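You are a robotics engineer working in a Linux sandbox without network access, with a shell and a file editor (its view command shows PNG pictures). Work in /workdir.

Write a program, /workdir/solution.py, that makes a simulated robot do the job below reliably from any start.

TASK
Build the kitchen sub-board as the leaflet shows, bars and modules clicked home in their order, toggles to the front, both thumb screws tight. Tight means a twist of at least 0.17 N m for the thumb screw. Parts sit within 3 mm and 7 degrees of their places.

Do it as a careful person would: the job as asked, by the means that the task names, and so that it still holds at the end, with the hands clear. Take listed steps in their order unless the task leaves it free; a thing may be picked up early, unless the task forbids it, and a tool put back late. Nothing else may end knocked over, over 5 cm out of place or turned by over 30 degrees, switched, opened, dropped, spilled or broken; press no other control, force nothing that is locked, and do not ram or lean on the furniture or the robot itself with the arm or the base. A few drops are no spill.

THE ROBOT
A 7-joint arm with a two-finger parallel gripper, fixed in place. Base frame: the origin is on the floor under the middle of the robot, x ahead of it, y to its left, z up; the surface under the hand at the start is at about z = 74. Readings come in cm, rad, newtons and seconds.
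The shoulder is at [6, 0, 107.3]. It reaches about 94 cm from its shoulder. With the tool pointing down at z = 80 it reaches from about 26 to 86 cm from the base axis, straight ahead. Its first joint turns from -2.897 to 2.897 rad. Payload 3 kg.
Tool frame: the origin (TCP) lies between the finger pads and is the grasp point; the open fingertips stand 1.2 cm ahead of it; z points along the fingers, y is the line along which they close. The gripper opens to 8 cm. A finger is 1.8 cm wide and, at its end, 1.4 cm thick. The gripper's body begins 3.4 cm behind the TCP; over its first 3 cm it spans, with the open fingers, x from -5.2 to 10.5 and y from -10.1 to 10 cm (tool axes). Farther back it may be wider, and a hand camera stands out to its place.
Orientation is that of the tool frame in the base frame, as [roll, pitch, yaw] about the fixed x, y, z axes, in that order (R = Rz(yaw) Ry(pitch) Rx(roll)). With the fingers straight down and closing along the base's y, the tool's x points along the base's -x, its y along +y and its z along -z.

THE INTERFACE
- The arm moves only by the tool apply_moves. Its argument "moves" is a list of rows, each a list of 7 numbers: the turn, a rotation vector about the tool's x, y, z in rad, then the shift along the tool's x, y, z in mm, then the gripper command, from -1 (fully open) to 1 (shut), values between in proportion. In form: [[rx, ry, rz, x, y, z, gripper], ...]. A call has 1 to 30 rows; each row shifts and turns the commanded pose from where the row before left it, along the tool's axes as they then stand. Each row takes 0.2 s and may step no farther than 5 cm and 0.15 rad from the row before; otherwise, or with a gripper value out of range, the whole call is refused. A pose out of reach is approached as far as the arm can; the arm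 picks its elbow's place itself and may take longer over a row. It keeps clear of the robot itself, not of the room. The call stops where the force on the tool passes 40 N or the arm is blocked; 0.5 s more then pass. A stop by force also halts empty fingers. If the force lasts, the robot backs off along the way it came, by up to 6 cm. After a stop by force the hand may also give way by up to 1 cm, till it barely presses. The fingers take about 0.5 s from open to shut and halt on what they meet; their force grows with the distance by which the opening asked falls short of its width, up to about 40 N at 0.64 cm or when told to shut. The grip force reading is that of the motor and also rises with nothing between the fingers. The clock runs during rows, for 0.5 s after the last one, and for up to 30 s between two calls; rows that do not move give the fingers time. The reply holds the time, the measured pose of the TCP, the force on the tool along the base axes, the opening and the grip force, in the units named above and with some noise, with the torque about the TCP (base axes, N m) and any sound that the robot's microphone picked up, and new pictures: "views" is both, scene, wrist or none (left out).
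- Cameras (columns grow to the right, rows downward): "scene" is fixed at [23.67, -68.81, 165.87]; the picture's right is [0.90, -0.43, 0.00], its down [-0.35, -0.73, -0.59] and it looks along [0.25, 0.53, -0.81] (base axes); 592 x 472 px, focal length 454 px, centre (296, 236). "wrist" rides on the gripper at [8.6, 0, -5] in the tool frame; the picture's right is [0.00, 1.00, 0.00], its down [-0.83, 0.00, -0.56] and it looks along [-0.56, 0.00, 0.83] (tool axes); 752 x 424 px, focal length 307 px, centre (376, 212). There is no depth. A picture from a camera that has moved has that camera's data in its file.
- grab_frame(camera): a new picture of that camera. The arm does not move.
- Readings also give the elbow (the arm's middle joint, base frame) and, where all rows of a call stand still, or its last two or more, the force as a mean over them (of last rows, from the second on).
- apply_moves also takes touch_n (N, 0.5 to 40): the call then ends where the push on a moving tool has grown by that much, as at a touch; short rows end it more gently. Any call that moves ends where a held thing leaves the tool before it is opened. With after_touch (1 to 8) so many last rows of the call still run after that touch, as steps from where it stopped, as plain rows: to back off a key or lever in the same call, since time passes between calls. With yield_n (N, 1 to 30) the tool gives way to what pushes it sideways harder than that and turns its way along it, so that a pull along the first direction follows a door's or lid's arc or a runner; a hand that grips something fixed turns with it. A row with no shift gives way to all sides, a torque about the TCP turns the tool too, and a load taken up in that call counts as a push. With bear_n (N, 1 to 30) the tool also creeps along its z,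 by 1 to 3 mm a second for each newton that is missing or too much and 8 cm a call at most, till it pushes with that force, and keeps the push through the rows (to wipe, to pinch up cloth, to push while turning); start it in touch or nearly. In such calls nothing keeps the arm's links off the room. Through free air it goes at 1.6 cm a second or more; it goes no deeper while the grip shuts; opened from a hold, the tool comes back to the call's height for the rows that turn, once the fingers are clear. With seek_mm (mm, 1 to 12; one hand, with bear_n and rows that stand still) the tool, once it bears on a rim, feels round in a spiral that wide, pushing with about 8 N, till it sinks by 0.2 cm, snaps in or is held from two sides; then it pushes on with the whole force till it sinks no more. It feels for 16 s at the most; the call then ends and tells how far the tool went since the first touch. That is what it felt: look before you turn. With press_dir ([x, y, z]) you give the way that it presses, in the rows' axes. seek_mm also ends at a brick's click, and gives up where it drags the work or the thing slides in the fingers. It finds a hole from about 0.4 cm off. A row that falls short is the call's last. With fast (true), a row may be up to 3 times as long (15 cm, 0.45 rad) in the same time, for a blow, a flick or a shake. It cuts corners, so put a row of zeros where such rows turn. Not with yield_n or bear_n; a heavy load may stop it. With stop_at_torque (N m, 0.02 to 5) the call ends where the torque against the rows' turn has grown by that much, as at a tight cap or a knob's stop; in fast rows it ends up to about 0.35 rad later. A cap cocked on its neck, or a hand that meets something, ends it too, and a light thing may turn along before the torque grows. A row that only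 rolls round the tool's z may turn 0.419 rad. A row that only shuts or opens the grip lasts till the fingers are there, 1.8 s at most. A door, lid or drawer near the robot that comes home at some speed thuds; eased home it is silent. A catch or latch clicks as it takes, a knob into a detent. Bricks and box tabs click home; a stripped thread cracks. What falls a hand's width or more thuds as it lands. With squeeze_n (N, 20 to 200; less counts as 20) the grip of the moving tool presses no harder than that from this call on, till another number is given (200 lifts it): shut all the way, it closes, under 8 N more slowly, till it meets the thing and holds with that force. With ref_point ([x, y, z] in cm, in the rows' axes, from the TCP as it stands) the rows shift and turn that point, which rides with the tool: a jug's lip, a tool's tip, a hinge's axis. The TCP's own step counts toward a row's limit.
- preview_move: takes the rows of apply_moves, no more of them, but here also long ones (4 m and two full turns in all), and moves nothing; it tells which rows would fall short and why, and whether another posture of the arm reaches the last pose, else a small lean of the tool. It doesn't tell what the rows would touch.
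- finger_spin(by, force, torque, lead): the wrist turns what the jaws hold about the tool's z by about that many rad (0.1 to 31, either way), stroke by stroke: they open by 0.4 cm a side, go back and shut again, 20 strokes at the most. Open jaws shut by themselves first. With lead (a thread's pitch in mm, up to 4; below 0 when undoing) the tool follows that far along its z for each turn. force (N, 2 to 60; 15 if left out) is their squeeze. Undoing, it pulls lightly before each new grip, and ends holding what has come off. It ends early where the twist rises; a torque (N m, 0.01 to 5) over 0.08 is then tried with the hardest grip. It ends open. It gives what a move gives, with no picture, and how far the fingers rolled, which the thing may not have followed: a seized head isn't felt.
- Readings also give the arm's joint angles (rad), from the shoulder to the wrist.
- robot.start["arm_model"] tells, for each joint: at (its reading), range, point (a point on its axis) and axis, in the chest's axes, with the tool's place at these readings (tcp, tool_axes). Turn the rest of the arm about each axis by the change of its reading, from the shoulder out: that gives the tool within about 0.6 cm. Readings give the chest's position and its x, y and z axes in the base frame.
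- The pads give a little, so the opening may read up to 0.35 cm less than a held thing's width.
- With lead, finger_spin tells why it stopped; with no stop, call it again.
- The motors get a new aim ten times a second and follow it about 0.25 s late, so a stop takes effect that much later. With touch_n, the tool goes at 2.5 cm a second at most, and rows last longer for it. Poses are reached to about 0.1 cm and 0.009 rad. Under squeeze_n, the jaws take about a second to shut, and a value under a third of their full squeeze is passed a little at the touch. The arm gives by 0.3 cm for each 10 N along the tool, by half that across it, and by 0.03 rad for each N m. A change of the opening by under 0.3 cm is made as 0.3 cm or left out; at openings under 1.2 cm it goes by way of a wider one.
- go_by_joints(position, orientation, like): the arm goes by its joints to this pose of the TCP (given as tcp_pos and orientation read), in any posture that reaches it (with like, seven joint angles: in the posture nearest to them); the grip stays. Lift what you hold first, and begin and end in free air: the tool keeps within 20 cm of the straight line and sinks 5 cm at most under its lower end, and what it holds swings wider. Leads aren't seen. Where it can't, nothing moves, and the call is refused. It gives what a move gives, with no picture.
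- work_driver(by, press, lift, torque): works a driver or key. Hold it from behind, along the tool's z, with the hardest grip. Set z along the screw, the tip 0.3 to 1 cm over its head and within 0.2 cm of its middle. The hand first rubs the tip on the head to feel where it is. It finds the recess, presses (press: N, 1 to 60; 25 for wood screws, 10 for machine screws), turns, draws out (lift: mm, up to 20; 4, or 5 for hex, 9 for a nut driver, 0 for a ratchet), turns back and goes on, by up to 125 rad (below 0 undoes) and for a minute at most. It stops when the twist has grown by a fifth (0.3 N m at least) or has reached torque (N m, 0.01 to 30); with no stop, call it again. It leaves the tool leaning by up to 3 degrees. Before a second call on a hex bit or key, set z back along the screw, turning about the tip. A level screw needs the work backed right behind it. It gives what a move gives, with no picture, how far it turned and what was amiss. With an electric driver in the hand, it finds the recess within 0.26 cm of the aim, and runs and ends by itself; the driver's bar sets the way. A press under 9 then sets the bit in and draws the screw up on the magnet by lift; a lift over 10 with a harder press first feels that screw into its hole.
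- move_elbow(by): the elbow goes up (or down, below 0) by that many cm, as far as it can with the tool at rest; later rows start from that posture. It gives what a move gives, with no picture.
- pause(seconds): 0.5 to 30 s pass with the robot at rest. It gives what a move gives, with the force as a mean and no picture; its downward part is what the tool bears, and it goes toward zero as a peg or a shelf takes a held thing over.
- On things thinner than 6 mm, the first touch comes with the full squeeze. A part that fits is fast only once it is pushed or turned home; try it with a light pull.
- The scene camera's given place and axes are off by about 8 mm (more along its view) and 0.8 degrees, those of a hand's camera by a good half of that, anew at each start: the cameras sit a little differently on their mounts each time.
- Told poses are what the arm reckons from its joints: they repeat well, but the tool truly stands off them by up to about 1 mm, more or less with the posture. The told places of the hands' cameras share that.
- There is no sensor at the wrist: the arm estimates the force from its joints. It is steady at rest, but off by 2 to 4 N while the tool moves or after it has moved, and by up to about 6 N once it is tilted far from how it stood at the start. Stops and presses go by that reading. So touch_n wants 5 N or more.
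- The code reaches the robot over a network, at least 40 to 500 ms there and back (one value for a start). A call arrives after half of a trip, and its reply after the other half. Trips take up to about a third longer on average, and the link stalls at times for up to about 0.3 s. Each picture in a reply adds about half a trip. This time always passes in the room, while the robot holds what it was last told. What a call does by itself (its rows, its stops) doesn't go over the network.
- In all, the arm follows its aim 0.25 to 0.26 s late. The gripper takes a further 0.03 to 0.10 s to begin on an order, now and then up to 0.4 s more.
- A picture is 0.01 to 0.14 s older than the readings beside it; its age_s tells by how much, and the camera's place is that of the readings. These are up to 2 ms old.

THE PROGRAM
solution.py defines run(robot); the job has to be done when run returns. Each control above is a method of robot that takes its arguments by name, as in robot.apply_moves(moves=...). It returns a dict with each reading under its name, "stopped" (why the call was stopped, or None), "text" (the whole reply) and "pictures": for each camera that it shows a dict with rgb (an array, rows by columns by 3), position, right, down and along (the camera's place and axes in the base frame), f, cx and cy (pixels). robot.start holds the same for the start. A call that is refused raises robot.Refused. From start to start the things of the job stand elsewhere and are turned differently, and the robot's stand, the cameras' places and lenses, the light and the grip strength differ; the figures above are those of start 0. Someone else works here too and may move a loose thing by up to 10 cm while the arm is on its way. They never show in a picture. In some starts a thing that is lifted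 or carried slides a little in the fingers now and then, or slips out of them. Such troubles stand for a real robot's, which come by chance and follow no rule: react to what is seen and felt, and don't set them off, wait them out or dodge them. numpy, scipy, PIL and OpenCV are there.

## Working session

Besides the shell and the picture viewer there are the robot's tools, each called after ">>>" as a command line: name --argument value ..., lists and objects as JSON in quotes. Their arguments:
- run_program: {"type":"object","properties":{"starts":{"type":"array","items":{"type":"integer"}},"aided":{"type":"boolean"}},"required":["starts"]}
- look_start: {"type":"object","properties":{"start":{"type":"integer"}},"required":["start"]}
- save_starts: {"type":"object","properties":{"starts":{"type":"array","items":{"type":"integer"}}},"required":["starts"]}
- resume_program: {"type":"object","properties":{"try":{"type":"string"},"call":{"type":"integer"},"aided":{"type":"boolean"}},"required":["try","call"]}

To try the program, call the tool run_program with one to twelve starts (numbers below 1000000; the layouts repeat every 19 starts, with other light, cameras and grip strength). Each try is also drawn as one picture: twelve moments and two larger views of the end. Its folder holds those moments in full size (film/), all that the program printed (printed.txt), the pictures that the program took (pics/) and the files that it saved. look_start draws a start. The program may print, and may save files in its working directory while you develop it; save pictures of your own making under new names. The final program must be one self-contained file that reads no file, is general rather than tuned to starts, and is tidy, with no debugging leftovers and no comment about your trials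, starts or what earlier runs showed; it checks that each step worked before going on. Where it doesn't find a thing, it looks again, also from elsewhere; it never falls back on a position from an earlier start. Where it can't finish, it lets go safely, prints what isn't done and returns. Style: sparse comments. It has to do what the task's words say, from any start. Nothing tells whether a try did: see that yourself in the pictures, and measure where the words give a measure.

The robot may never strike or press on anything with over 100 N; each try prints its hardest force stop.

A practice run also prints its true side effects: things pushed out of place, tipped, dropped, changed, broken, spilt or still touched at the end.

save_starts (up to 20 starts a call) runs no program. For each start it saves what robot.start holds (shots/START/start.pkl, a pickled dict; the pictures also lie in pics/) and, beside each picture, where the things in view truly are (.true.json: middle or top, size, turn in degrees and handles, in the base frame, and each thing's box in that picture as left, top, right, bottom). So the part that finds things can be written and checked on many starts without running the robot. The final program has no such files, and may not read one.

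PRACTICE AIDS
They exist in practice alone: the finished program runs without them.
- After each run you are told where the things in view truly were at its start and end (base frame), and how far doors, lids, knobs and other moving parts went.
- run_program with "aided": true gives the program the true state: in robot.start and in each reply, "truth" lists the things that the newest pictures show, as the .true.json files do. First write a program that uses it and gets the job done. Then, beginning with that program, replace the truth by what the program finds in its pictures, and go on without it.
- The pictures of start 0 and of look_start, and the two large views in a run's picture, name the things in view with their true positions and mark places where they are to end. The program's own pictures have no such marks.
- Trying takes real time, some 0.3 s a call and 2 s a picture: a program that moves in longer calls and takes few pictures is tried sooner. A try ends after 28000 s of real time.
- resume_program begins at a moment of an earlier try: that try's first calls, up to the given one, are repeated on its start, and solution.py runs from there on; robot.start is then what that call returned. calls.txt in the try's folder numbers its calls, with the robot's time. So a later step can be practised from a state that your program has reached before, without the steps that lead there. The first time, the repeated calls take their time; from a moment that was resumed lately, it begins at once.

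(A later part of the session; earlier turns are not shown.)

```bash
cd /workdir/dev; ls; cat lg2.sh; ls ../runs | tail -12; wc -l [a-z]_*.py
```

```text
a_geom.py
b_parts.py
ba0.py
c_view.py
cal
case.pkl
core.py
d_find.py
d_free.py
drop.py
ds.py
e_arm.py
ed.py
f1.py
f2.py
f3.py
f4.py
f_plan.py
final.py
g_job.py
h3.npy
h3b.npy
h_work.py
harness.py
i_main.py
lg.sh
lg2.sh
lint.py
m1.py
m2.py
meas.py
mem.sh
mk.sh
mkflat.py
mkhard.py
o1.py
p1.py
p2.py
p3.py
p4.py
plib.py
rn.py
sl.py
st.py
sta.py
sv.py
sv2.py
t1.py
t10.py
t11.py
t12.py
t13.py
t14.py
t15.py
t16.py
t17.py
t18.py
t19.py
t2.py
t20.py
t21.py
t22.py
t23.py
t24.py
t25.py
t26.py
t27.py
t28.py
t29.py
t3.py
t30.py
t31.py
t32.py
t33.py
t34.py
t35.py
t36.py
t4.py
t5.py
t6.py
t7.py
t8.py
t9.py
toy.py
vw.py
x1.py
x10.py
x2.py
x3.py
x4.py
x5.py
x6.py
x7.py
x8.py
x9.py
#!/bin/bash
for d in /workdir/runs/$1_start*; do echo "--- $d"; grep -E 'TROUBLE|doubt|add |blocked|caught|Error|heard (thud|cr)|rough|drag|forearm' $d/log.txt | grep -v 'screw block' | sed -E 's/ +/ /g; s/\[ /[/g; s/ \]/]/g' | cut -c1-${2:-150}; done
036_start78
037_start78
038_start78
039_start78
040_start78
041_start2
041_start5
041_start6
042_start2
042_start71
042_start73
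042_start9
   185 a_geom.py
   182 b_parts.py
   158 c_view.py
   312 d_find.py
   184 d_free.py
   265 e_arm.py
   432 f_plan.py
   292 g_job.py
   450 h_work.py
    12 i_main.py
  2472 total
```

```bash
cd /workdir/dev; cat e_arm.py
```

```text
# ---------------------------------------------------------------- room for the hand

class Blocks:
    """Oriented boxes, each with the thing it belongs to."""

    def __init__(self, bodies, owners=None):
        parts = [(carry(T, (s.lo + s.hi)[:s.solids] / 2), np.tile(T[:3, :3], (s.solids, 1, 1)),
                  (s.hi - s.lo)[:s.solids] / 2) for s, T in bodies]
        self.centre, self.axes, self.half = (np.concatenate(k) for k in zip(*parts))
        self.owners = [o for (s, _), o in zip(bodies, owners or bodies) for _ in range(s.solids)]

    def placed(self, poses):
        poses = np.asarray(poses).reshape(-1, 4, 4)
        axes = poses[:, None, :3, :3] @ self.axes
        centre = self.centre @ poses[:, :3, :3].transpose(0, 2, 1) + poses[:, None, :3, 3]
        return centre, axes, (np.abs(axes) @ self.half[..., None])[..., 0]

    def heights(self, poses):
        centre, _, extent = self.placed(poses)
        return (centre - extent)[..., 2] - TABLE

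    def gaps(self, poses, other, horizon=2.0):
        """For each pose of these boxes, the gap to each of the other boxes (at most `horizon`)."""
        centre, axes, extent = self.placed(poses)
        other_extent = other.placed(np.eye(4))[2][0]
        out = np.full((len(centre), len(other.centre)), horizon, float)
        near = np.flatnonzero(((other.centre + other_extent > (centre - extent).min((0, 1)) - horizon)
                               & (other.centre - other_extent < (centre + extent).max((0, 1)) + horizon)).all(1))
        close = np.ones(centre.shape[:2] + near.shape, bool)
        for a in range(3):
            close &= (np.abs(centre[..., a, None] - other.centre[near, a])
                      < extent[..., a, None] + other_extent[near, a] + horizon)
        k, i, j = np.nonzero(close)
        j = near[j]
        R = axes[k, i].transpose(0, 2, 1) @ other.axes[j]
        t = np.einsum('nab,na->nb', axes[k, i], other.centre[j] - centre[k, i])
        a, b, spread = self.half[i], other.half[j], np.abs(R)
        ours = np.abs(t) - a - np.einsum('nab,nb->na', spread, b)
        theirs = np.abs(np.einsum('nab,na->nb', R, t)) - b - np.einsum('nab,na->nb', spread, a)
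        gap = np.maximum(ours, theirs).max(1, initial=-99)
        for m, n in itertools.product(range(3), repeat=2):
            m1, m2, n1, n2 = (m + 1) % 3, (m + 2) % 3, (n + 1) % 3, (n + 2) % 3
            length = np.hypot(R[:, m1, n], R[:, m2, n])
            apart = (np.abs(t[:, m2] * R[:, m1, n] - t[:, m1] * R[:, m2, n]) - a[:, m1] * spread[:, m2, n]
                     - a[:, m2] * spread[:, m1, n] - b[:, n1] * spread[:, m, n2] - b[:, n2] * spread[:, m, n1])
            gap = np.maximum(gap, np.where(length > 0.05, apart / np.maximum(length, 0.05), -99))
        np.minimum.at(out, (k, j), gap)
        return out

    def distances(self, points):
        local = np.einsum('jab,nja->njb', self.axes, points[:, None] - self.centre)
        return np.linalg.norm(np.maximum(np.abs(local) - self.half, 0), axis=2)


def finger_shape(opening, closed=None):
    """The fingers at that opening, or all the room they sweep as they shut to `closed`."""
    outer, inner = opening / 2, (opening if closed is None else closed) / 2
    return Shape(both(lambda s: [(-0.9, 0.9, inner * s, (outer + 1.42) * s, -0.75, 1.2, OTHER),
                                 (-1.0, 1.0, inner * s, (outer + 2.0) * s, -1.8, -0.75, OTHER),
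                                 (-1.05, 1.05, inner * s, (outer + 2.65) * s, -3.5, -1.8, OTHER)]))


CAMERA = squared(pose((8.6, 0, -5), np.array([[0, -0.8272, -0.5619], [1, 0, 0], [0, -0.5619, 0.8272]])))
PALM = [(Shape([(-2.3, 2.3, -10.2, 10.1, -5.2, -3.4, OTHER), (-3.2, 3.2, -10.4, 10.2, -13, -5.2, OTHER),
                (-5.2, 0, -1.7, 1.7, -8.3, -4.3, OTHER), (2.5, 8, -0.7, 0.7, -10.2, -6.3, OTHER),
                (-4.6, 4.6, -9, 9, -16, -11, OTHER), (-5.2, 5.2, -5.2, 5.2, -28, -16, OTHER)]), np.eye(4)),
        (Shape([(-1.6, 1.6, -1.4, 1.4, -1.4, 1.4, OTHER)]), pose((8.75, 0, -6.3), CAMERA[:3, :3]))]


def hand_blocks(opening, closed=None):
    return Blocks([(finger_shape(opening, closed), np.eye(4))] + PALM)


# ---------------------------------------------------------------- the arm

class Kinematics:
    def __init__(self, start):
        model = start['arm_model']
        chest = pose(start['chest position'], np.array(start['chest axes'], float).T)
        self.zero, self.limits = np.array(model['at']), np.array(model['range'])
        self.points = carry(chest, model['point'])
        self.axes = np.array([unit(chest[:3, :3] @ axis) for axis in model['axis']])
        self.tool = squared(chest @ pose(model['tcp'], np.array(model['tool_axes']).T))
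        self.shoulder = self.points[0]

    def forward(self, q):
        """Tool poses, and a point and the axis of each joint, for rows of joint angles."""
        R, p = np.tile(np.eye(3), (len(q), 1, 1)), np.zeros((len(q), 3))
        points, axes = [], []
        for angle, point, axis in zip((q - self.zero).T, self.points, self.axes):
            points.append(R @ point + p), axes.append(R @ axis)
            R = R @ rot(angle[:, None] * axis)
            p = points[-1] - R @ point
        T = np.tile(np.eye(4), (len(q), 1, 1))
        T[:, :3, :3], T[:, :3, 3] = R, p
        return T @ self.tool, np.stack(points, 1), np.stack(axes, 1)

    def solve(self, goals, seeds, rounds=40):
        """Joint angles for the goals, and how easily each is reached (below 0: not at all)."""
        goals, q = np.asarray(goals), np.array(seeds, float)
        freedom = np.array([1, 1, 0.3, 1, 1, 1, 1])
        for k in range(rounds + 1):
            T, points, axes = self.forward(q)
            error = np.c_[(goals - T)[:, :3, 3] / 40, rotvec(goals[:, :3, :3] @ T[:, :3, :3].transpose(0, 2, 1))]
            size = np.linalg.norm(error, axis=1)
            if k == rounds or size.max() < 2e-4:
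                break
            J = np.concatenate([np.cross(axes, T[:, None, :3, 3] - points) / 40, axes], 2) * freedom[:, None]
            square = J.transpose(0, 2, 1) @ J + (2e-4 + 0.05 * size ** 2)[:, None, None] * np.eye(6)
            step = freedom * (J @ np.linalg.solve(square, error[..., None]))[..., 0]
            q += step / np.maximum(1, np.abs(step).max(1) / 0.4)[:, None]
            q = np.clip(q, self.limits[:, 0], self.limits[:, 1])
            q[:, 3] = np.maximum(q[:, 3], 0.5)
        ease = np.minimum(q - self.limits[:, 0], self.limits[:, 1] - q)
        ease[:, 3] = np.minimum(ease[:, 3], q[:, 3] - 0.5)
        return q, np.where(size < 2e-3, ease.min(1), -1.0)

    def postures(self, goals):
        """The same, from the arm's usual elbow-up posture."""
        goals = np.asarray(goals).reshape(-1, 4, 4)
        wrist = goals[:, :3, 3] - 21 * goals[:, :3, 2] - self.shoulder
        azimuth = np.arctan2(wrist[:, 1], wrist[:, 0])
        axis = np.cross(goals[:, :3, 2], -Z)
        lean = np.arccos(np.clip(-goals[:, 2, 2], -1, 1))
        level = rot(axis / (np.linalg.norm(axis, axis=1)[:, None] + 1e-9) * lean[:, None]) @ goals[:, :3, :3]
        seeds = np.tile([0, 0.3, 0, 1.9, 0, 0.95, 0], (len(goals), 1))
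        centre = self.limits[6].mean()
        seeds[:, 0] = azimuth
        seeds[:, 6] = centre + wrap(azimuth - np.arctan2(-level[:, 1, 0], -level[:, 0, 0]) - centre)
        return self.solve(goals, seeds)

    def limbs(self, q):
        """Points along the forearm."""
        points = self.forward(q)[1]
        return np.stack([points[:, 3] + (points[:, 4] - points[:, 3]) * k for k in (0, 0.4, 0.7, 1)], 1)


def joint_path(stops):
    stops = np.array(stops)
    return np.vstack([np.linspace(a, b, int(np.abs(b - a).max() / 0.08) + 2)[1:] for a, b in zip(stops, stops[1:])])


def between(A, B, share):
    return pose(A[:3, 3] + share * (B - A)[:3, 3], A[:3, :3] @ rot(share * rotvec(A[:3, :3].T @ B[:3, :3])))


def line(A, B, step=4.5, turn=0.14):
    n = max(1, int(np.ceil(max(np.linalg.norm((B - A)[:3, 3]) / step, angle_between(A, B) / turn))))
    return [between(A, B, (k + 1) / n) for k in range(n)]


GIVE = 0.02


class Arm:
    """The robot's controls in terms of poses. `aim` is the commanded pose, `T` the measured one.
    While it holds something, the opening stays over `least`."""

    def __init__(self, robot):
        self.robot = robot
        self.model = Kinematics(robot.start)
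        self.mount = np.eye(4)
        self.asked, self.least, self.clicks = 8.0, 0.0, 0
        self.read(robot.start)
        self.aim = self.T

    def read(self, reply):
        self.reply = reply
        self.T = pose(reply['tcp_pos'], Rotation.from_euler('xyz', reply['orientation']).as_matrix())
        self.q, self.force = np.array(reply['joint angles']), np.array(reply['wrist_force'])
        self.width, self.stopped = reply['grip_width'], reply['stopped'] or ''
        self.clicks += any(sound in str(reply.get('heard')) for sound in ('snap', 'click'))
        if reply.get('heard'): note('heard', reply['heard'])  # dev

    def send(self, poses, **options):
        rows, last = [], self.aim
        for T in poses:
            step = inv(last) @ T
            rows.append([float(v) for v in (*rotvec(step[:3, :3]), *(10 * step[:3, 3]), 1 - self.asked / 4)])
            last = T
        first = self.aim
        self.read(self.robot.apply_moves(moves=rows, **options))
        text = self.reply['text']
        if "on the row's line" in text:
            way = (between(a, b, share) for a, b in zip([first] + poses, poses) for share in np.linspace(0, 1, 9))
            self.aim = min(way, key=lambda T: np.linalg.norm((T - self.T)[:3, 3]) + 5 * angle_between(T, self.T))
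        elif self.stopped or 'out of reach' in text:
            self.aim = self.T
        elif 'bear_n' in options:
            self.aim = shifted(last, Z * ((self.T - last)[2, 3] - GIVE * options['bear_n']))
        else:
            self.aim = last
        if self.least and (self.width < self.least or 'left the tool' in text):
            self.least = 0.0
            raise Trouble('it slipped out of the fingers')
        return not self.stopped and 'out of reach' not in text

    def follow(self, poses, step=4.5, turn=0.14, **options):
        """Moves through the poses; False if something stopped it."""
        rows = []
        for T in poses:
            rows += line(rows[-1] if rows else self.aim, T, step, turn)
        return all(self.send(rows[k:k + 30], **options) for k in range(0, len(rows), 30))

    def error(self, T):
        """Shift and turn from the measured pose to `T`."""
        return (T - self.T)[:3, 3], rotvec(T[:3, :3] @ self.T[:3, :3].T)

    def at(self, T, distance, angle):
        return np.linalg.norm(self.error(T)[0]) < distance and angle_between(T, self.T) < angle

    def nudge(self, by, **options):
        return self.follow([shifted(self.aim, by)], **options)

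    def settle(self, T, within=0.035):
        """Corrects the aim until the measured pose is `T`."""
        for _ in range(5):
            shift, turn = self.error(T)
            if max(np.linalg.norm(shift[:2]), abs(shift[2]) / 3, 5 * np.linalg.norm(turn)) < within:
                break
            gain = 0.6 if np.linalg.norm(shift) < 0.15 else 0.9 if np.linalg.norm(shift) < 0.6 else 1
            aim = pose(self.aim[:3, 3] + gain * shift, rot(gain * turn) @ self.aim[:3, :3])
            if not self.follow([aim, aim], step=0.3, turn=0.03, touch_n=15):
                break

    def bear(self, force, rows=8, by=(0, 0, 0), **options):
        """Pushes straight down, while it shifts `by` that much."""
        poses = [shifted(self.aim, np.multiply(by, (k + 1) / rows)) for k in range(rows)]
        self.send(poses, bear_n=force, press_dir=[float(v) for v in -self.aim[2, :3]], **options)

    def jaws(self, opening, **options):
        self.asked = float(np.clip(opening, 0, 8))
        self.send([self.aim] * 2, **options)

    def lift_elbow(self, slack):
        """Brings the elbow back up if it has sunk by more than `slack` from its usual place."""
        usual = self.model.forward(self.model.postures(self.T)[0])[1][0, 3, 2]
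        if self.reply['elbow'][2] > usual - slack:
            return
        before = self.q.copy(), self.reply['elbow'], self.reply['time_s']  # dev
        self.read(self.robot.move_elbow(by=15))
        note('  elbow', before[0], self.q, before[1], self.reply['elbow'], usual)  # dev

    def spin(self, **options):
        self.least = 0.0
        self.read(self.robot.finger_spin(**options))
        self.aim, self.asked = self.T, self.width
        return self.reply.get('fingers rolled', 0.0)

    def look(self):
        self.send([self.aim] * 2, views='wrist')
        view = View(self.reply['pictures']['wrist'], self.mount, self.T)
        view.opening = self.width
        view.hide_fingers(0.15 if self.mount[:3, 3].any() else 0.7)
        return view


def aim_camera(target, distance, azimuth, elevation, raised=0.12):
    """The tool pose whose camera looks at the target, which then shows a little above the picture's middle."""
    along = np.array([np.cos(azimuth) * np.cos(elevation), np.sin(azimuth) * np.cos(elevation), -np.sin(elevation)])
    right = np.array([-np.sin(azimuth), np.cos(azimuth), 0])
    axes = np.array([right, np.cross(along, right), along]).T
    return pose(target + distance * (raised * axes[:, 1] - along), axes) @ inv(CAMERA)
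```

```bash
cd /workdir/dev; cat f_plan.py
```

```text
# ---------------------------------------------------------------- choosing grips

CRUISE, RELEASE, SKIM = 10.8, 0.5, 0.12
LIFT = pose(Z) - np.eye(4)
DOWN = rot(X * np.pi)
Grips = collections.namedtuple('Grips', 'poses costs width')


def clear_grips(shape, poses, costs, width):
    """Of these tool poses in a shape's frame, those at which only the pads will touch it."""
    free = hand_blocks(width + 1.2, width + 0.4).gaps(poses, Blocks([(shape, np.eye(4))]), 0.3).min(1) > 0.15
    return Grips(np.array(poses)[free], np.array(costs)[free], width)


def pinch_grips(shape, pinch):
    """The tool poses that lay both pads flat on a pinch."""
    lo, hi = np.sort(np.reshape(pinch[:6], (3, 2)), axis=1).T
    across, small = np.eye(3)[pinch[6]], shape.radius < 2.5
    width = float((hi - lo) @ across)
    face = np.prod(hi - lo) / width
    spots = np.array(list(itertools.product(*[
        [(a + b) / 2] if k else np.linspace(a - 0.9, b + 0.9, 21 if small or b - a < 1.5 else 15)
        for a, b, k in zip(lo, hi, across)])))
    pad = np.array(list(itertools.product(np.linspace(-0.84, 0.84, 17), [0], np.linspace(-0.68, 1.13, 17))))
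    poses, costs = [], []
    for quarter, turn, side in itertools.product(range(4), (0, 15, 30, 35, 45, 55, 60, 75), (-1, 1)):
        ahead = rot(across * np.radians(90 * quarter + turn)) @ np.roll(across, 1)
        R = np.c_[np.cross(side * across, ahead), side * across, ahead]
        points = spots[:, None] + pad @ R.T
        touching = ((points > lo) & (points < hi)).all(2)
        area = 3.5 * touching.mean(1)
        centre = touching @ pad / np.maximum(touching.sum(1), 1)[:, None]
        lever = np.linalg.norm(np.cross(spots + centre @ R.T - shape.middle, across), axis=1)
        cost = 2.5 * np.exp(-area / min(1, face / 2)) + 0.1 * lever + 0.1 * (turn % 15 > 0)
        cost += 0.4 * np.abs(centre[:, 0]) + 0.1 * np.abs(centre[:, 2] - 0.2)
        for k in np.flatnonzero(area > min(0.25 if small else 0.6, 0.35 * face)):
            poses.append(pose(spots[k], R)), costs.append(cost[k])
    return clear_grips(shape, poses, costs, width)


@functools.lru_cache(None)
def grips_of(kind):
    return [pinch_grips(kind.shape, pinch) for pinch in kind.pinches]


def level_heading(T):
    return heading(T[:, np.abs(T[2, :3] * (0.3, 1, 1)).argmin()])


def rough_grips(thing):
    """Holds with level jaws across any part of a thing, also with the very tips; it may turn as they shut."""
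    shape, cell, far = thing.shape, 0.12, 3000
    steps = np.arange(-shape.radius - 1.3, shape.radius + 1.3, cell)
    x, z = np.meshgrid(steps, steps, indexing='ij')
    columns, rows = np.indices(x.shape) % 3 == 0
    found = collections.defaultdict(list)
    turns = level_heading(thing.T) + np.arange(12) * np.pi / 12
    for turn, lean in itertools.product(() if thing.kind is COVER else turns, 0.3 * np.arange(-3, 4)):
        R = thing.T[:3, :3].T @ rot(Z * turn) @ rot(Y * lean) @ DOWN
        aside = np.c_[x.ravel(), 0 * x.ravel(), z.ravel() + 0.22] @ R.T / far
        sides = [far - shape.cast(shape.middle + far * y, aside - y)[0] for y in (R[:, 1], -R[:, 1])]
        sides = np.maximum(sides, -99).reshape(2, *x.shape)
        cover = ndimage.uniform_filter((sides[0] > -99) * 1.0, 15)
        sides = ndimage.maximum_filter(sides, (1, 15, 15))
        width = sides.sum(0) + 0.05
        slope = (width - ndimage.minimum_filter(width, 3)) / cell
        taper = np.minimum(width - ndimage.minimum_filter(width, 7), 0.7)
        cost = 2 * (1 - cover) + 3 * np.exp(-cover / 0.12) + 2 * taper + slope + 0.2 * np.abs(x)
        cost += 2 * (1 - np.abs(R[:, 1]).max()) + np.maximum(width - 6.5, 0)
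        fair = (cover > 0.06) & (width > 0.7) & (width < 7.65) & (slope < 1.2)
        fair &= (columns | (cover < 0.15)) & (rows | (cover < 0.45))
        spots = shape.middle + np.dstack([x, (sides[0] - sides[1]) / 2, z])[fair] @ R.T
        for spot, price, span in zip(spots, cost[fair], np.ceil(width[fair] / 0.15) * 0.15):
            found[span] += [(pose(spot, R * (side, side, 1)), price) for side in (1, -1)]
    return [clear_grips(shape, *zip(*options), width) for width, options in found.items()]


def tilts(poses):
    return np.arccos(np.clip(-poses[:, 2, 2], -1, 1))


def table_room(poses, width):
    heights = hand_blocks(width + 1.2).heights(poses)
    return np.minimum(heights[:, :6].min(1, initial=9), heights[:, 6:].min(1, initial=9) - 0.3)


def table_cost(poses, width, least=SKIM):
    """The cost of these tool poses over a bare table."""
    cost = np.full(len(poses), np.inf)
    fair = np.flatnonzero((tilts(poses) < 1.1) & (np.abs(poses[:, 2, 1]) < 0.72))
    room = table_room(poses[fair], width)
    lean = 0.5 * tilts(poses[fair]) ** 2 + 2 * np.abs(poses[fair, 2, 1])
    cost[fair] = np.where(room > least, lean + 2 * np.maximum(0.35 - room, 0) + 8 * np.maximum(SKIM - room, 0), np.inf)
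    return cost


def landing_cost(poses, width):
    """The same for setting down, where a thing may be let go a hair above the table."""
    return table_cost(poses, width, -0.2)


class Rest:
    """A way to rest on the table: how often a thing must then be set down anew until it stands upright,
    and a few grips (tool poses and widths) that lead on."""

    def __init__(self, T):
        self.T, self.steps, self.onward = shifted(T, Z * TABLE), 0 if T[2, 2] > 0.99 else 9, []

    def choose_onward(self, kind, prices):
        options = {}
        for S, (g, price) in itertools.product(kind.same, zip(grips_of(kind), prices)):
            cost = g.costs + table_cost(self.T @ S @ g.poses, g.width) + price
            for j in np.flatnonzero(np.isfinite(cost)):
                T = self.T @ S @ g.poses[j]
                key = tuple(np.round(T[:3, :3].ravel(), 1))
                if cost[j] < options.get(key, (np.inf,))[0]:
                    options[key] = cost[j], shifted(T, -Z * TABLE), g.width
        self.onward = [option[1:] for option in sorted(options.values(), key=lambda o: o[0])[:4]]


@functools.lru_cache(None)
def rests_of(kind):
    rests = [Rest(T) for T in kind.rests()]
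    landings = {rest: [landing_cost(rest.T @ g.poses, g.width) for g in grips_of(kind)] for rest in rests}
    for rest in (rest for rest in rests if rest.steps == 0):
        fitting = [np.where((tilts(g.poses) < FITS[kind].lean) & (np.abs(g.poses[:, 1, 1]) > 0.9)
                            & (g.width > 1 or kind is not SCREW), 3 * tilts(g.poses), np.inf) for g in grips_of(kind)]
        if kind is SCREW:
            landings[rest] = fitting
        else:
            rest.choose_onward(kind, fitting)
    for steps in range(3):
        goals = [rest for rest in rests if rest.steps == steps]
        for rest in (rest for rest in rests if goals and rest.steps == 9):
            rest.choose_onward(kind, [np.min(costs, 0) for costs in zip(*map(landings.get, goals))])
            rest.steps = steps + 1 if rest.onward else 9
    # A screw stands only in a hole.
    return [rest for rest in rests if rest.steps < 9 and not (kind is SCREW and rest.steps == 0)]


class Move:
    """Take the thing, which lies at `source`, by the tool pose `grip` in its frame."""

    def __init__(self, thing, source, grip, width, opening):
        self.thing, self.source, self.grip, self.width, self.opening = thing, source, grip, width, opening
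        self.final, self.rough, self.blockers, self.shun = False, False, [], None


class Planner:
    def __init__(self, model, things):
        self.model, self.things = model, things
        self.spots, self.failed, self.dragged, self.used = np.zeros((0, 3)), [], [], collections.defaultdict(list)

    def obstacles(self, *apart):
        rest = [thing for thing in self.things if thing not in apart]
        return Blocks([thing.body for thing in rest], rest)

    def gaps(self, poses, opening, width, blocks):
        """The gaps to all blocks while the hand comes straight down to each pose and shuts."""
        hand, gaps = hand_blocks(opening, width), np.inf
        for height in (0, 1.5, 4, 8):
            gaps = np.minimum(gaps, hand.gaps(poses + height * LIFT, blocks, 0.8))
        return gaps

    def passes(self, poses, opening, body):
        """Whether the open hand can go straight up from each pose without brushing what it held."""
        hand, own = hand_blocks(opening), Blocks([body])
        heights = (0, 0.4, 0.8, 1.2, 1.6, 2.2, 3, 4)
        return np.all([hand.gaps(poses + height * LIFT, own, 0.3).min(1) > 0.1 for height in heights], 0)

    def forearm_room(self, q):
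        """The gap that the forearm keeps at these joint angles."""
        limbs = self.model.limbs(q)
        room = self.obstacles().distances(limbs.reshape(-1, 3)).reshape(len(q), -1).min(1)
        return np.minimum(room, limbs[..., 2].min(1) - TABLE - 5) - 7

    def reach_cost(self, poses):
        """Joints near their limits cost more, and so does a wrist that is straight or rolled far, since it may flip."""
        q, ease = self.model.postures(poses)
        roll, bend = np.abs(q[:, 4]), q[:, 5]
        cost = 2 * np.maximum(0.35 - ease, 0) + 3 * np.maximum(0.25 - bend, 0) + 2 * np.maximum(roll - 1.1, 0)
        cost[(ease < 0.08) | (roll > 2.15) | (bend < -0.4) | (self.forearm_room(q) < 1)] = np.inf
        fair = np.flatnonzero(np.isfinite(cost))
        if len(fair):
            cost[fair[self.model.solve(poses[fair] + CRUISE * LIFT, q[fair], 20)[1] < 0.04]] = np.inf
        return cost

    def repeat_cost(self, poses):
        """Tool poses like those that have failed cost more, and are barred after the second time."""
        count = sum((np.linalg.norm((poses - T)[:, :3, 3], axis=1) < 0.8) & (np.abs(poses[:, :3, 1] @ T[:3, 1]) > 0.9)
                    for T in self.failed)
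        return np.where(count > 1, np.inf, count)

    def ranked(self, thing, price, rough):
        """Batches of the ways to take a thing, cheapest first; `price` adds what the grips cost later on."""
        batches = []
        ways = ([np.eye(4)], rough_grips(thing)) if rough else (thing.kind.same, grips_of(thing.kind))
        for S, grips in itertools.product(*ways):
            source = thing.T @ S
            poses = source @ grips.poses
            cost = grips.costs + table_cost(poses, grips.width) + self.repeat_cost(poses)
            ids = np.flatnonzero(np.isfinite(cost))
            if len(ids):
                cost = cost[ids] + price(grips.poses[ids], grips.width)
                order = np.argsort(cost)[:np.isfinite(cost).sum()]
                batches += [(cost[k], source, grips.poses[ids[k]], grips.width)
                            for k in np.array_split(order, len(order) // 150 + 1) if len(k)]
        return sorted(batches, key=lambda batch: batch[0][0])

    def best(self, thing, price, fits=None, blocked=False, rough=False):
        """The cheapest way to take a thing. With `blocked`, loose things may be in the way at a cost."""
        blocks, least, best = self.obstacles(thing), np.inf, None
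        loose = np.array([blocked and not o.fitted and o.kind in LOOSE[:-1] for o in blocks.owners])
        for cost, source, grips, width in self.ranked(thing, price, rough):
            if cost[0] >= least:
                break
            if fits:
                cost = cost + fits(grips, width)
            for margin, extra in ((1.2, 0.0), (0.7, 0.6), (2.4, 0.8)):
                ids = np.flatnonzero(cost + extra < least)
                if not len(ids):
                    continue
                poses, opening = source @ grips[ids], min(width + margin, 8)
                gaps = self.gaps(poses, opening, width, blocks)
                room = gaps[:, ~loose].min(1) * self.passes(poses, opening, thing.body)
                room *= table_room(poses, opening - 1.2) > SKIM
                hits = [{blocks.owners[j] for j in np.flatnonzero(loose & (row < 0.3))} for row in gaps]
                total = cost[ids] + extra + np.maximum(0.7 - room, 0) * 1.5
                total[room <= (0.06 if rough else 0.15)] = np.inf
                total += [sum(2 + o.shape.radius / 4 for o in hit) for hit in hits]
                fair = np.flatnonzero(total < least)
                if len(fair):
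                    total = total[fair] + self.reach_cost(poses[fair])
                    if total.min() < least:
                        least, k = total.min(), fair[total.argmin()]
                        best = Move(thing, source, grips[ids[k]], width, opening)
                        best.blockers, best.rough = sorted(hits[k], key=self.things.index), rough
        return best

    def fit_cost(self, thing, poses, width):
        """The cost of these tool poses for letting go of a thing at its place."""
        room = self.gaps(poses, width + RELEASE, width, self.obstacles(thing)).min(1)
        cost = np.where(room > 0, 3 * np.maximum(0.3 - room, 0), np.inf)
        if np.isfinite(cost).any():
            cost[room > 0] += self.reach_cost(poses[room > 0])
        return cost

    def direct(self, thing, goal):
        """A move that brings a thing to its place in one go, with the camera over the free end of the rail."""
        def price(grips, _):
            poses = goal @ grips
            side = 0.2 * (1 - poses[:, :3, 0] @ goal[:3, 0]) * (thing.shape.high[1] > 2)
            firm = np.linalg.norm(grips[:, :3, 3] - thing.shape.middle, axis=1) < (1.4 if thing.kind is GROMMET else 99)
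            return np.where(firm & (tilts(poses) < FITS[thing.kind].lean), tilts(poses) + side, np.inf)

        move = self.best(thing, price, lambda grips, width: self.fit_cost(thing, goal @ grips, width))
        if move:
            move.final = True
        return move

    def rest_costs(self, kind, grips, width):
        return np.array([landing_cost(rest.T @ grips, width) + 10 * rest.steps for rest in rests_of(kind)])

    def free_spots(self, thing, shun):
        blocks = self.obstacles(thing)
        tops = blocks.centre[:, 2] + blocks.placed(np.eye(4))[2][0, :, 2] - TABLE
        spots, edge = self.spots[:, :2], self.spots[:, 2]
        points = np.c_[spots, np.full(len(spots), TABLE)]
        apart = np.minimum(blocks.distances(points + Z), blocks.distances(points + 3 * Z)) - thing.shape.radius
        crowd = (np.maximum(np.clip(2.5 * tops, 5, 13) - apart, 0)).max(1)
        radius = np.linalg.norm(spots - self.model.shoulder[:2], axis=1)
        cost = 0.4 * crowd + 0.1 * np.maximum(np.abs(radius - 56) - 10, 0) + 0.1 * np.maximum(14 - edge, 0)
        cost += 0.03 * np.linalg.norm(points - thing.middle, axis=1)
        cost += sum(np.linalg.norm(spots - point[:2], axis=1) < 8 for point in self.used[thing.kind])
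        if shun is not None:
            cost += 0.3 * np.maximum(22 - np.linalg.norm(points - shun, axis=1), 0)
        cost[(apart.min(1) < 1) | (edge < thing.shape.radius + 3)] = np.inf
        best = np.argsort(cost)[:min(40, np.isfinite(cost).sum())]
        return points[best], cost[best]

    def resting_place(self, move, hold):
        """Where to set a thing down, as nearly upright as the hold allows and handy for the next grip."""
        thing, grip = move.thing, inv(hold)
        points, spot_costs = self.free_spots(thing, move.shun)
        if not len(points):
            return None
        frames = np.array([flat(*point, turn) for point in points for turn in np.arange(16) * np.pi / 8])
        blocks, costs = self.obstacles(thing), self.rest_costs(thing.kind, grip[None], move.width)[:, 0]
        rests = [] if move.rough else [rests_of(thing.kind)[k] for k in np.argsort(costs)[:np.isfinite(costs).sum()]]

        def hand_cost(poses, width):
            room = self.gaps(poses, width + 1.2, width, blocks).min(1)
            return np.where(room > 0.2, 3 * (0.8 - room) + self.reach_cost(poses), np.inf)

        for rest in rests + [Rest(thing.kind.resting(move.source[2, :3]))]:
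            goals = frames @ shifted(rest.T, Z * (max(0, SKIM - table_room(rest.T @ grip, move.width)[0]) - TABLE))
            poses = goals @ grip
            outward = poses[:, :2, 3] - self.model.shoulder[:2]
            outward /= np.linalg.norm(outward, axis=1)[:, None]
            cost = np.repeat(spot_costs, 16) + hand_cost(poses, move.width)
            cost += ((0.3 * poses[:, :2, 0] - 0.5 * poses[:, :2, 2]) * outward).sum(1)
            fair = np.argsort(cost)[:min(200, np.isfinite(cost).sum())]
            if len(fair):
                onward = np.minimum([hand_cost(frames[fair] @ T, w) for T, w in rest.onward] or [0 * fair], 6)
                return goals[fair[(cost[fair] + onward.min(0) + 0.3 * onward.mean(0)).argmin()]]
        return None

    def any_grip(self, thing, blocked=False, rough=False):
        def price(grips, width):
            return 0 if rough else np.minimum(self.rest_costs(thing.kind, grips, width).min(0), 40)

        return self.best(thing, price, blocked=blocked, rough=rough)

    def aside(self, thing):
        """A move that takes a thing to set it down elsewhere, or first whatever is in the way of that."""
        shun = None
        for _ in range(4):
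            move = self.any_grip(thing) or self.any_grip(thing, True) or self.any_grip(thing, True, True)
            if not move:
                break
            if not move.blockers:
                move.shun = shun
                return move if self.resting_place(move, inv(move.grip)) is not None else None
            shun, thing = thing.middle, move.blockers[0]
        return None

    def touches(self, thing):
        """Tool poses that set the shut fingertips on top of a thing, and their costs."""
        cell = max(0.3, thing.shape.radius / 14)
        steps = np.arange(-thing.shape.radius - 1, thing.shape.radius + 1, cell)
        spots = np.stack(np.meshgrid(steps, steps), 2)
        eye = thing.middle + 3000 * Z
        rays = np.c_[spots.reshape(-1, 2) / 3000, -np.ones(len(steps) ** 2)]
        top = eye[2] - thing.shape.cast(carry(inv(thing.T), eye), rays @ thing.T[:3, :3])[0].reshape(len(steps), -1)
        highest = ndimage.maximum_filter(top, 2 * int(1.2 / cell) + 1)
        level = ndimage.maximum_filter(top, 3) > highest - 0.25
        outward = unit((thing.middle - self.model.shoulder) * (1, 1, 0))
        poses, costs = [], []
        for (i, j), turn, lean in itertools.product(np.argwhere(level), np.arange(12) * np.pi / 6, (0, 0.3)):
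            R = rot(np.cross(outward, Z) * lean) @ rot(Z * turn) @ DOWN
            poses.append(pose(np.r_[thing.middle[:2] + spots[i, j], highest[i, j] + 0.8 * lean] - 1.2 * R[:, 2], R))
            costs.append(np.linalg.norm(spots[i, j]) / thing.shape.radius + lean + (top[i, j] < highest[i, j] - 0.25))
        poses = np.array(poses)
        costs = costs + self.repeat_cost(poses)
        costs[hand_blocks(0).gaps(poses - 0.2 * LIFT, self.obstacles(thing), 0.2).min(1) < 0.1] = np.inf
        if np.isfinite(costs).any():
            costs[np.isfinite(costs)] += self.reach_cost(poses[np.isfinite(costs)])
        return poses[np.isfinite(costs)], costs[np.isfinite(costs)]

    def slides(self, thing, T, lift):
        """Where a thing can be slid to from `T`, over whatever is lower than `lift`: each shift with its first
        straight leg, the simplest first."""
        blocks, own = self.obstacles(thing), Blocks([(thing.shape, T)])
        tight = min(own.gaps(pose(lift * Z), blocks, 0.1).min(), 0) - 0.05
        lengths = np.r_[np.arange(0.2, 4, 0.2), np.arange(4, 18.1, 0.4)]
        stops = (5, 10, 16, 24, 34, 99) if lift < 1 else (16, 24, 34, 99)
        table, queue, seen = KDTree(self.spots[:, :2]), [(0.0, (0.0, 0.0, 0.0), ())], set()
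        while queue:
            cost, by, first = heapq.heappop(queue)
            cell = tuple(np.round(np.divide(by, 0.6)))
            if cell in seen:
                continue
            seen.add(cell)
            if first:
                yield np.array(by), np.array(first)
            for turn in heading(self.things[0].T[:, 0]) + np.arange(12) * np.pi / 6:
                ends = by + lengths[:, None] * rot(Z * turn)[:, 0]
                edge = self.spots[table.query((thing.middle + ends)[:, :2])[1], 2]
                room = own.gaps([pose(end + lift * Z) for end in ends], blocks, 0.1).min(1)
                free = np.cumprod((room > tight) & (edge >= min(6, edge[0]))).sum()
                for k in {min(k, free - 1) for k in stops} if free > stops[0] / 2 else ():
                    heapq.heappush(queue, (cost + 4 + 0.3 * lengths[k], tuple(ends[k]), first or tuple(ends[k])))

    def pushes(self, thing, ahead):
        """Tool poses that set the shut fingertips low behind a thing, and their costs."""
        hand, own, levels = hand_blocks(0), Blocks([thing.body]), carry(thing.T, thing.shape.corners)[:, 2]
        poses, costs = [], []
        heights = np.linspace(levels.min() + 0.25, min(levels.max() - 0.4, levels.min() + 2.5), 5)
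        for quarter, aside, height in itertools.product(range(4), 0.4 * np.arange(-2, 3), heights):
            point = thing.middle - ahead * (thing.shape.radius + 2) + aside * np.cross(Z, ahead)
            poses.append(pose((*point[:2], height + 1.2), rot(Z * (heading(ahead) + quarter * np.pi / 2)) @ DOWN))
            costs.append(abs(aside) + 0.5 * (height - heights[0]) + 0.2 * (quarter % 2))
        poses = np.array(poses)
        for _ in range(10):
            poses[:, :3, 3] += np.outer(hand.gaps(poses, own, 2).min(1) - 0.3, ahead)
        free = (self.gaps(poses, 0, 0, self.obstacles(thing)).min(1) > 0.12) & self.passes(poses, 0, thing.body)
        costs = np.where(free, costs + self.reach_cost(poses), np.inf)
        return poses[np.isfinite(costs)], costs[np.isfinite(costs)]

    def drag(self, thing):
        """For a thing that cannot be gripped: a tool pose behind it or on it, the shift that slides it towards
        a place where it can be, and whether the fingertips bear on it."""
        blocks, middle = self.obstacles(thing), thing.middle
        tops, top_costs = self.touches(thing)
        grips = [(source @ grips[::len(grips) // 60 + 1], width) for rough in (False, True)
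                 for _, source, grips, width in self.ranked(thing, lambda *_: 0, rough)]

        def clear_way(poses, costs, leg):
            tools = poses[np.argsort(costs)[:400]]
            for share in np.linspace(1, 0, int(np.linalg.norm(leg) / 1.5) + 2, endpoint=False):
                if len(tools):
                    tools = tools[hand_blocks(0).gaps(pose(leg * share) @ tools, blocks, 0.2).min(1) > 0.1]
            return tools[:1]

        @functools.lru_cache(None)
        def handling(*leg):
            ahead, leg = unit(leg), np.array(leg)
            off = np.abs(np.cross(tops[:, :3, 3] - middle, ahead)[:, 2])
            ways = [(T, leg + 0.5 * ahead, False) for T in clear_way(*self.pushes(thing, ahead), leg + 0.3 * ahead)]
            ways += [(T, leg + 0.6 * ahead, True) for T in clear_way(tops, top_costs + 0.5 * off, leg)]
            tried = sum(np.linalg.norm(middle - start) < 0.6 and ahead @ unit(by) > 0.8 for start, by in self.dragged)
            return ways[tried] if tried < len(ways) else None

        def handy(change):
            tools = np.concatenate([np.zeros((0, 4, 4))] + [
                (change @ T)[hand_blocks(min(width + 0.7, 8), width).gaps(change @ T, blocks, 0.3).min(1) > 0.12]
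                for T, width in grips])
            return len(tools) > 1 and np.isfinite(self.reach_cost(tools[::len(tools) // 200 + 1])).sum() > 1

        # A thing that is slid against a wall of the case turns square to it.
        skew = wrap(4 * (heading(self.things[0].T[:, 0]) - level_heading(thing.T))) / 4
        for lift, turn in [(0.25, 0)] + [(0.25, skew)] * bool(0.02 < abs(skew) < 0.35) + [(1.3, 0), (7, 0)]:
            square = turned(np.eye(4), Z * turn, middle)
            for by, leg in itertools.islice(self.slides(thing, square @ thing.T, lift), 150):
                if handling(*leg) and handy(shifted(square, by + (lift - 0.25) * Z)):
                    self.dragged.append((middle, leg))
                    note('  slide', lift, turn, by @ self.things[0].T[:3, :3], leg @ self.things[0].T[:3, :3], handling(*leg)[2])  # dev
                    return handling(*leg)
        self.dragged.clear()
        return None
```

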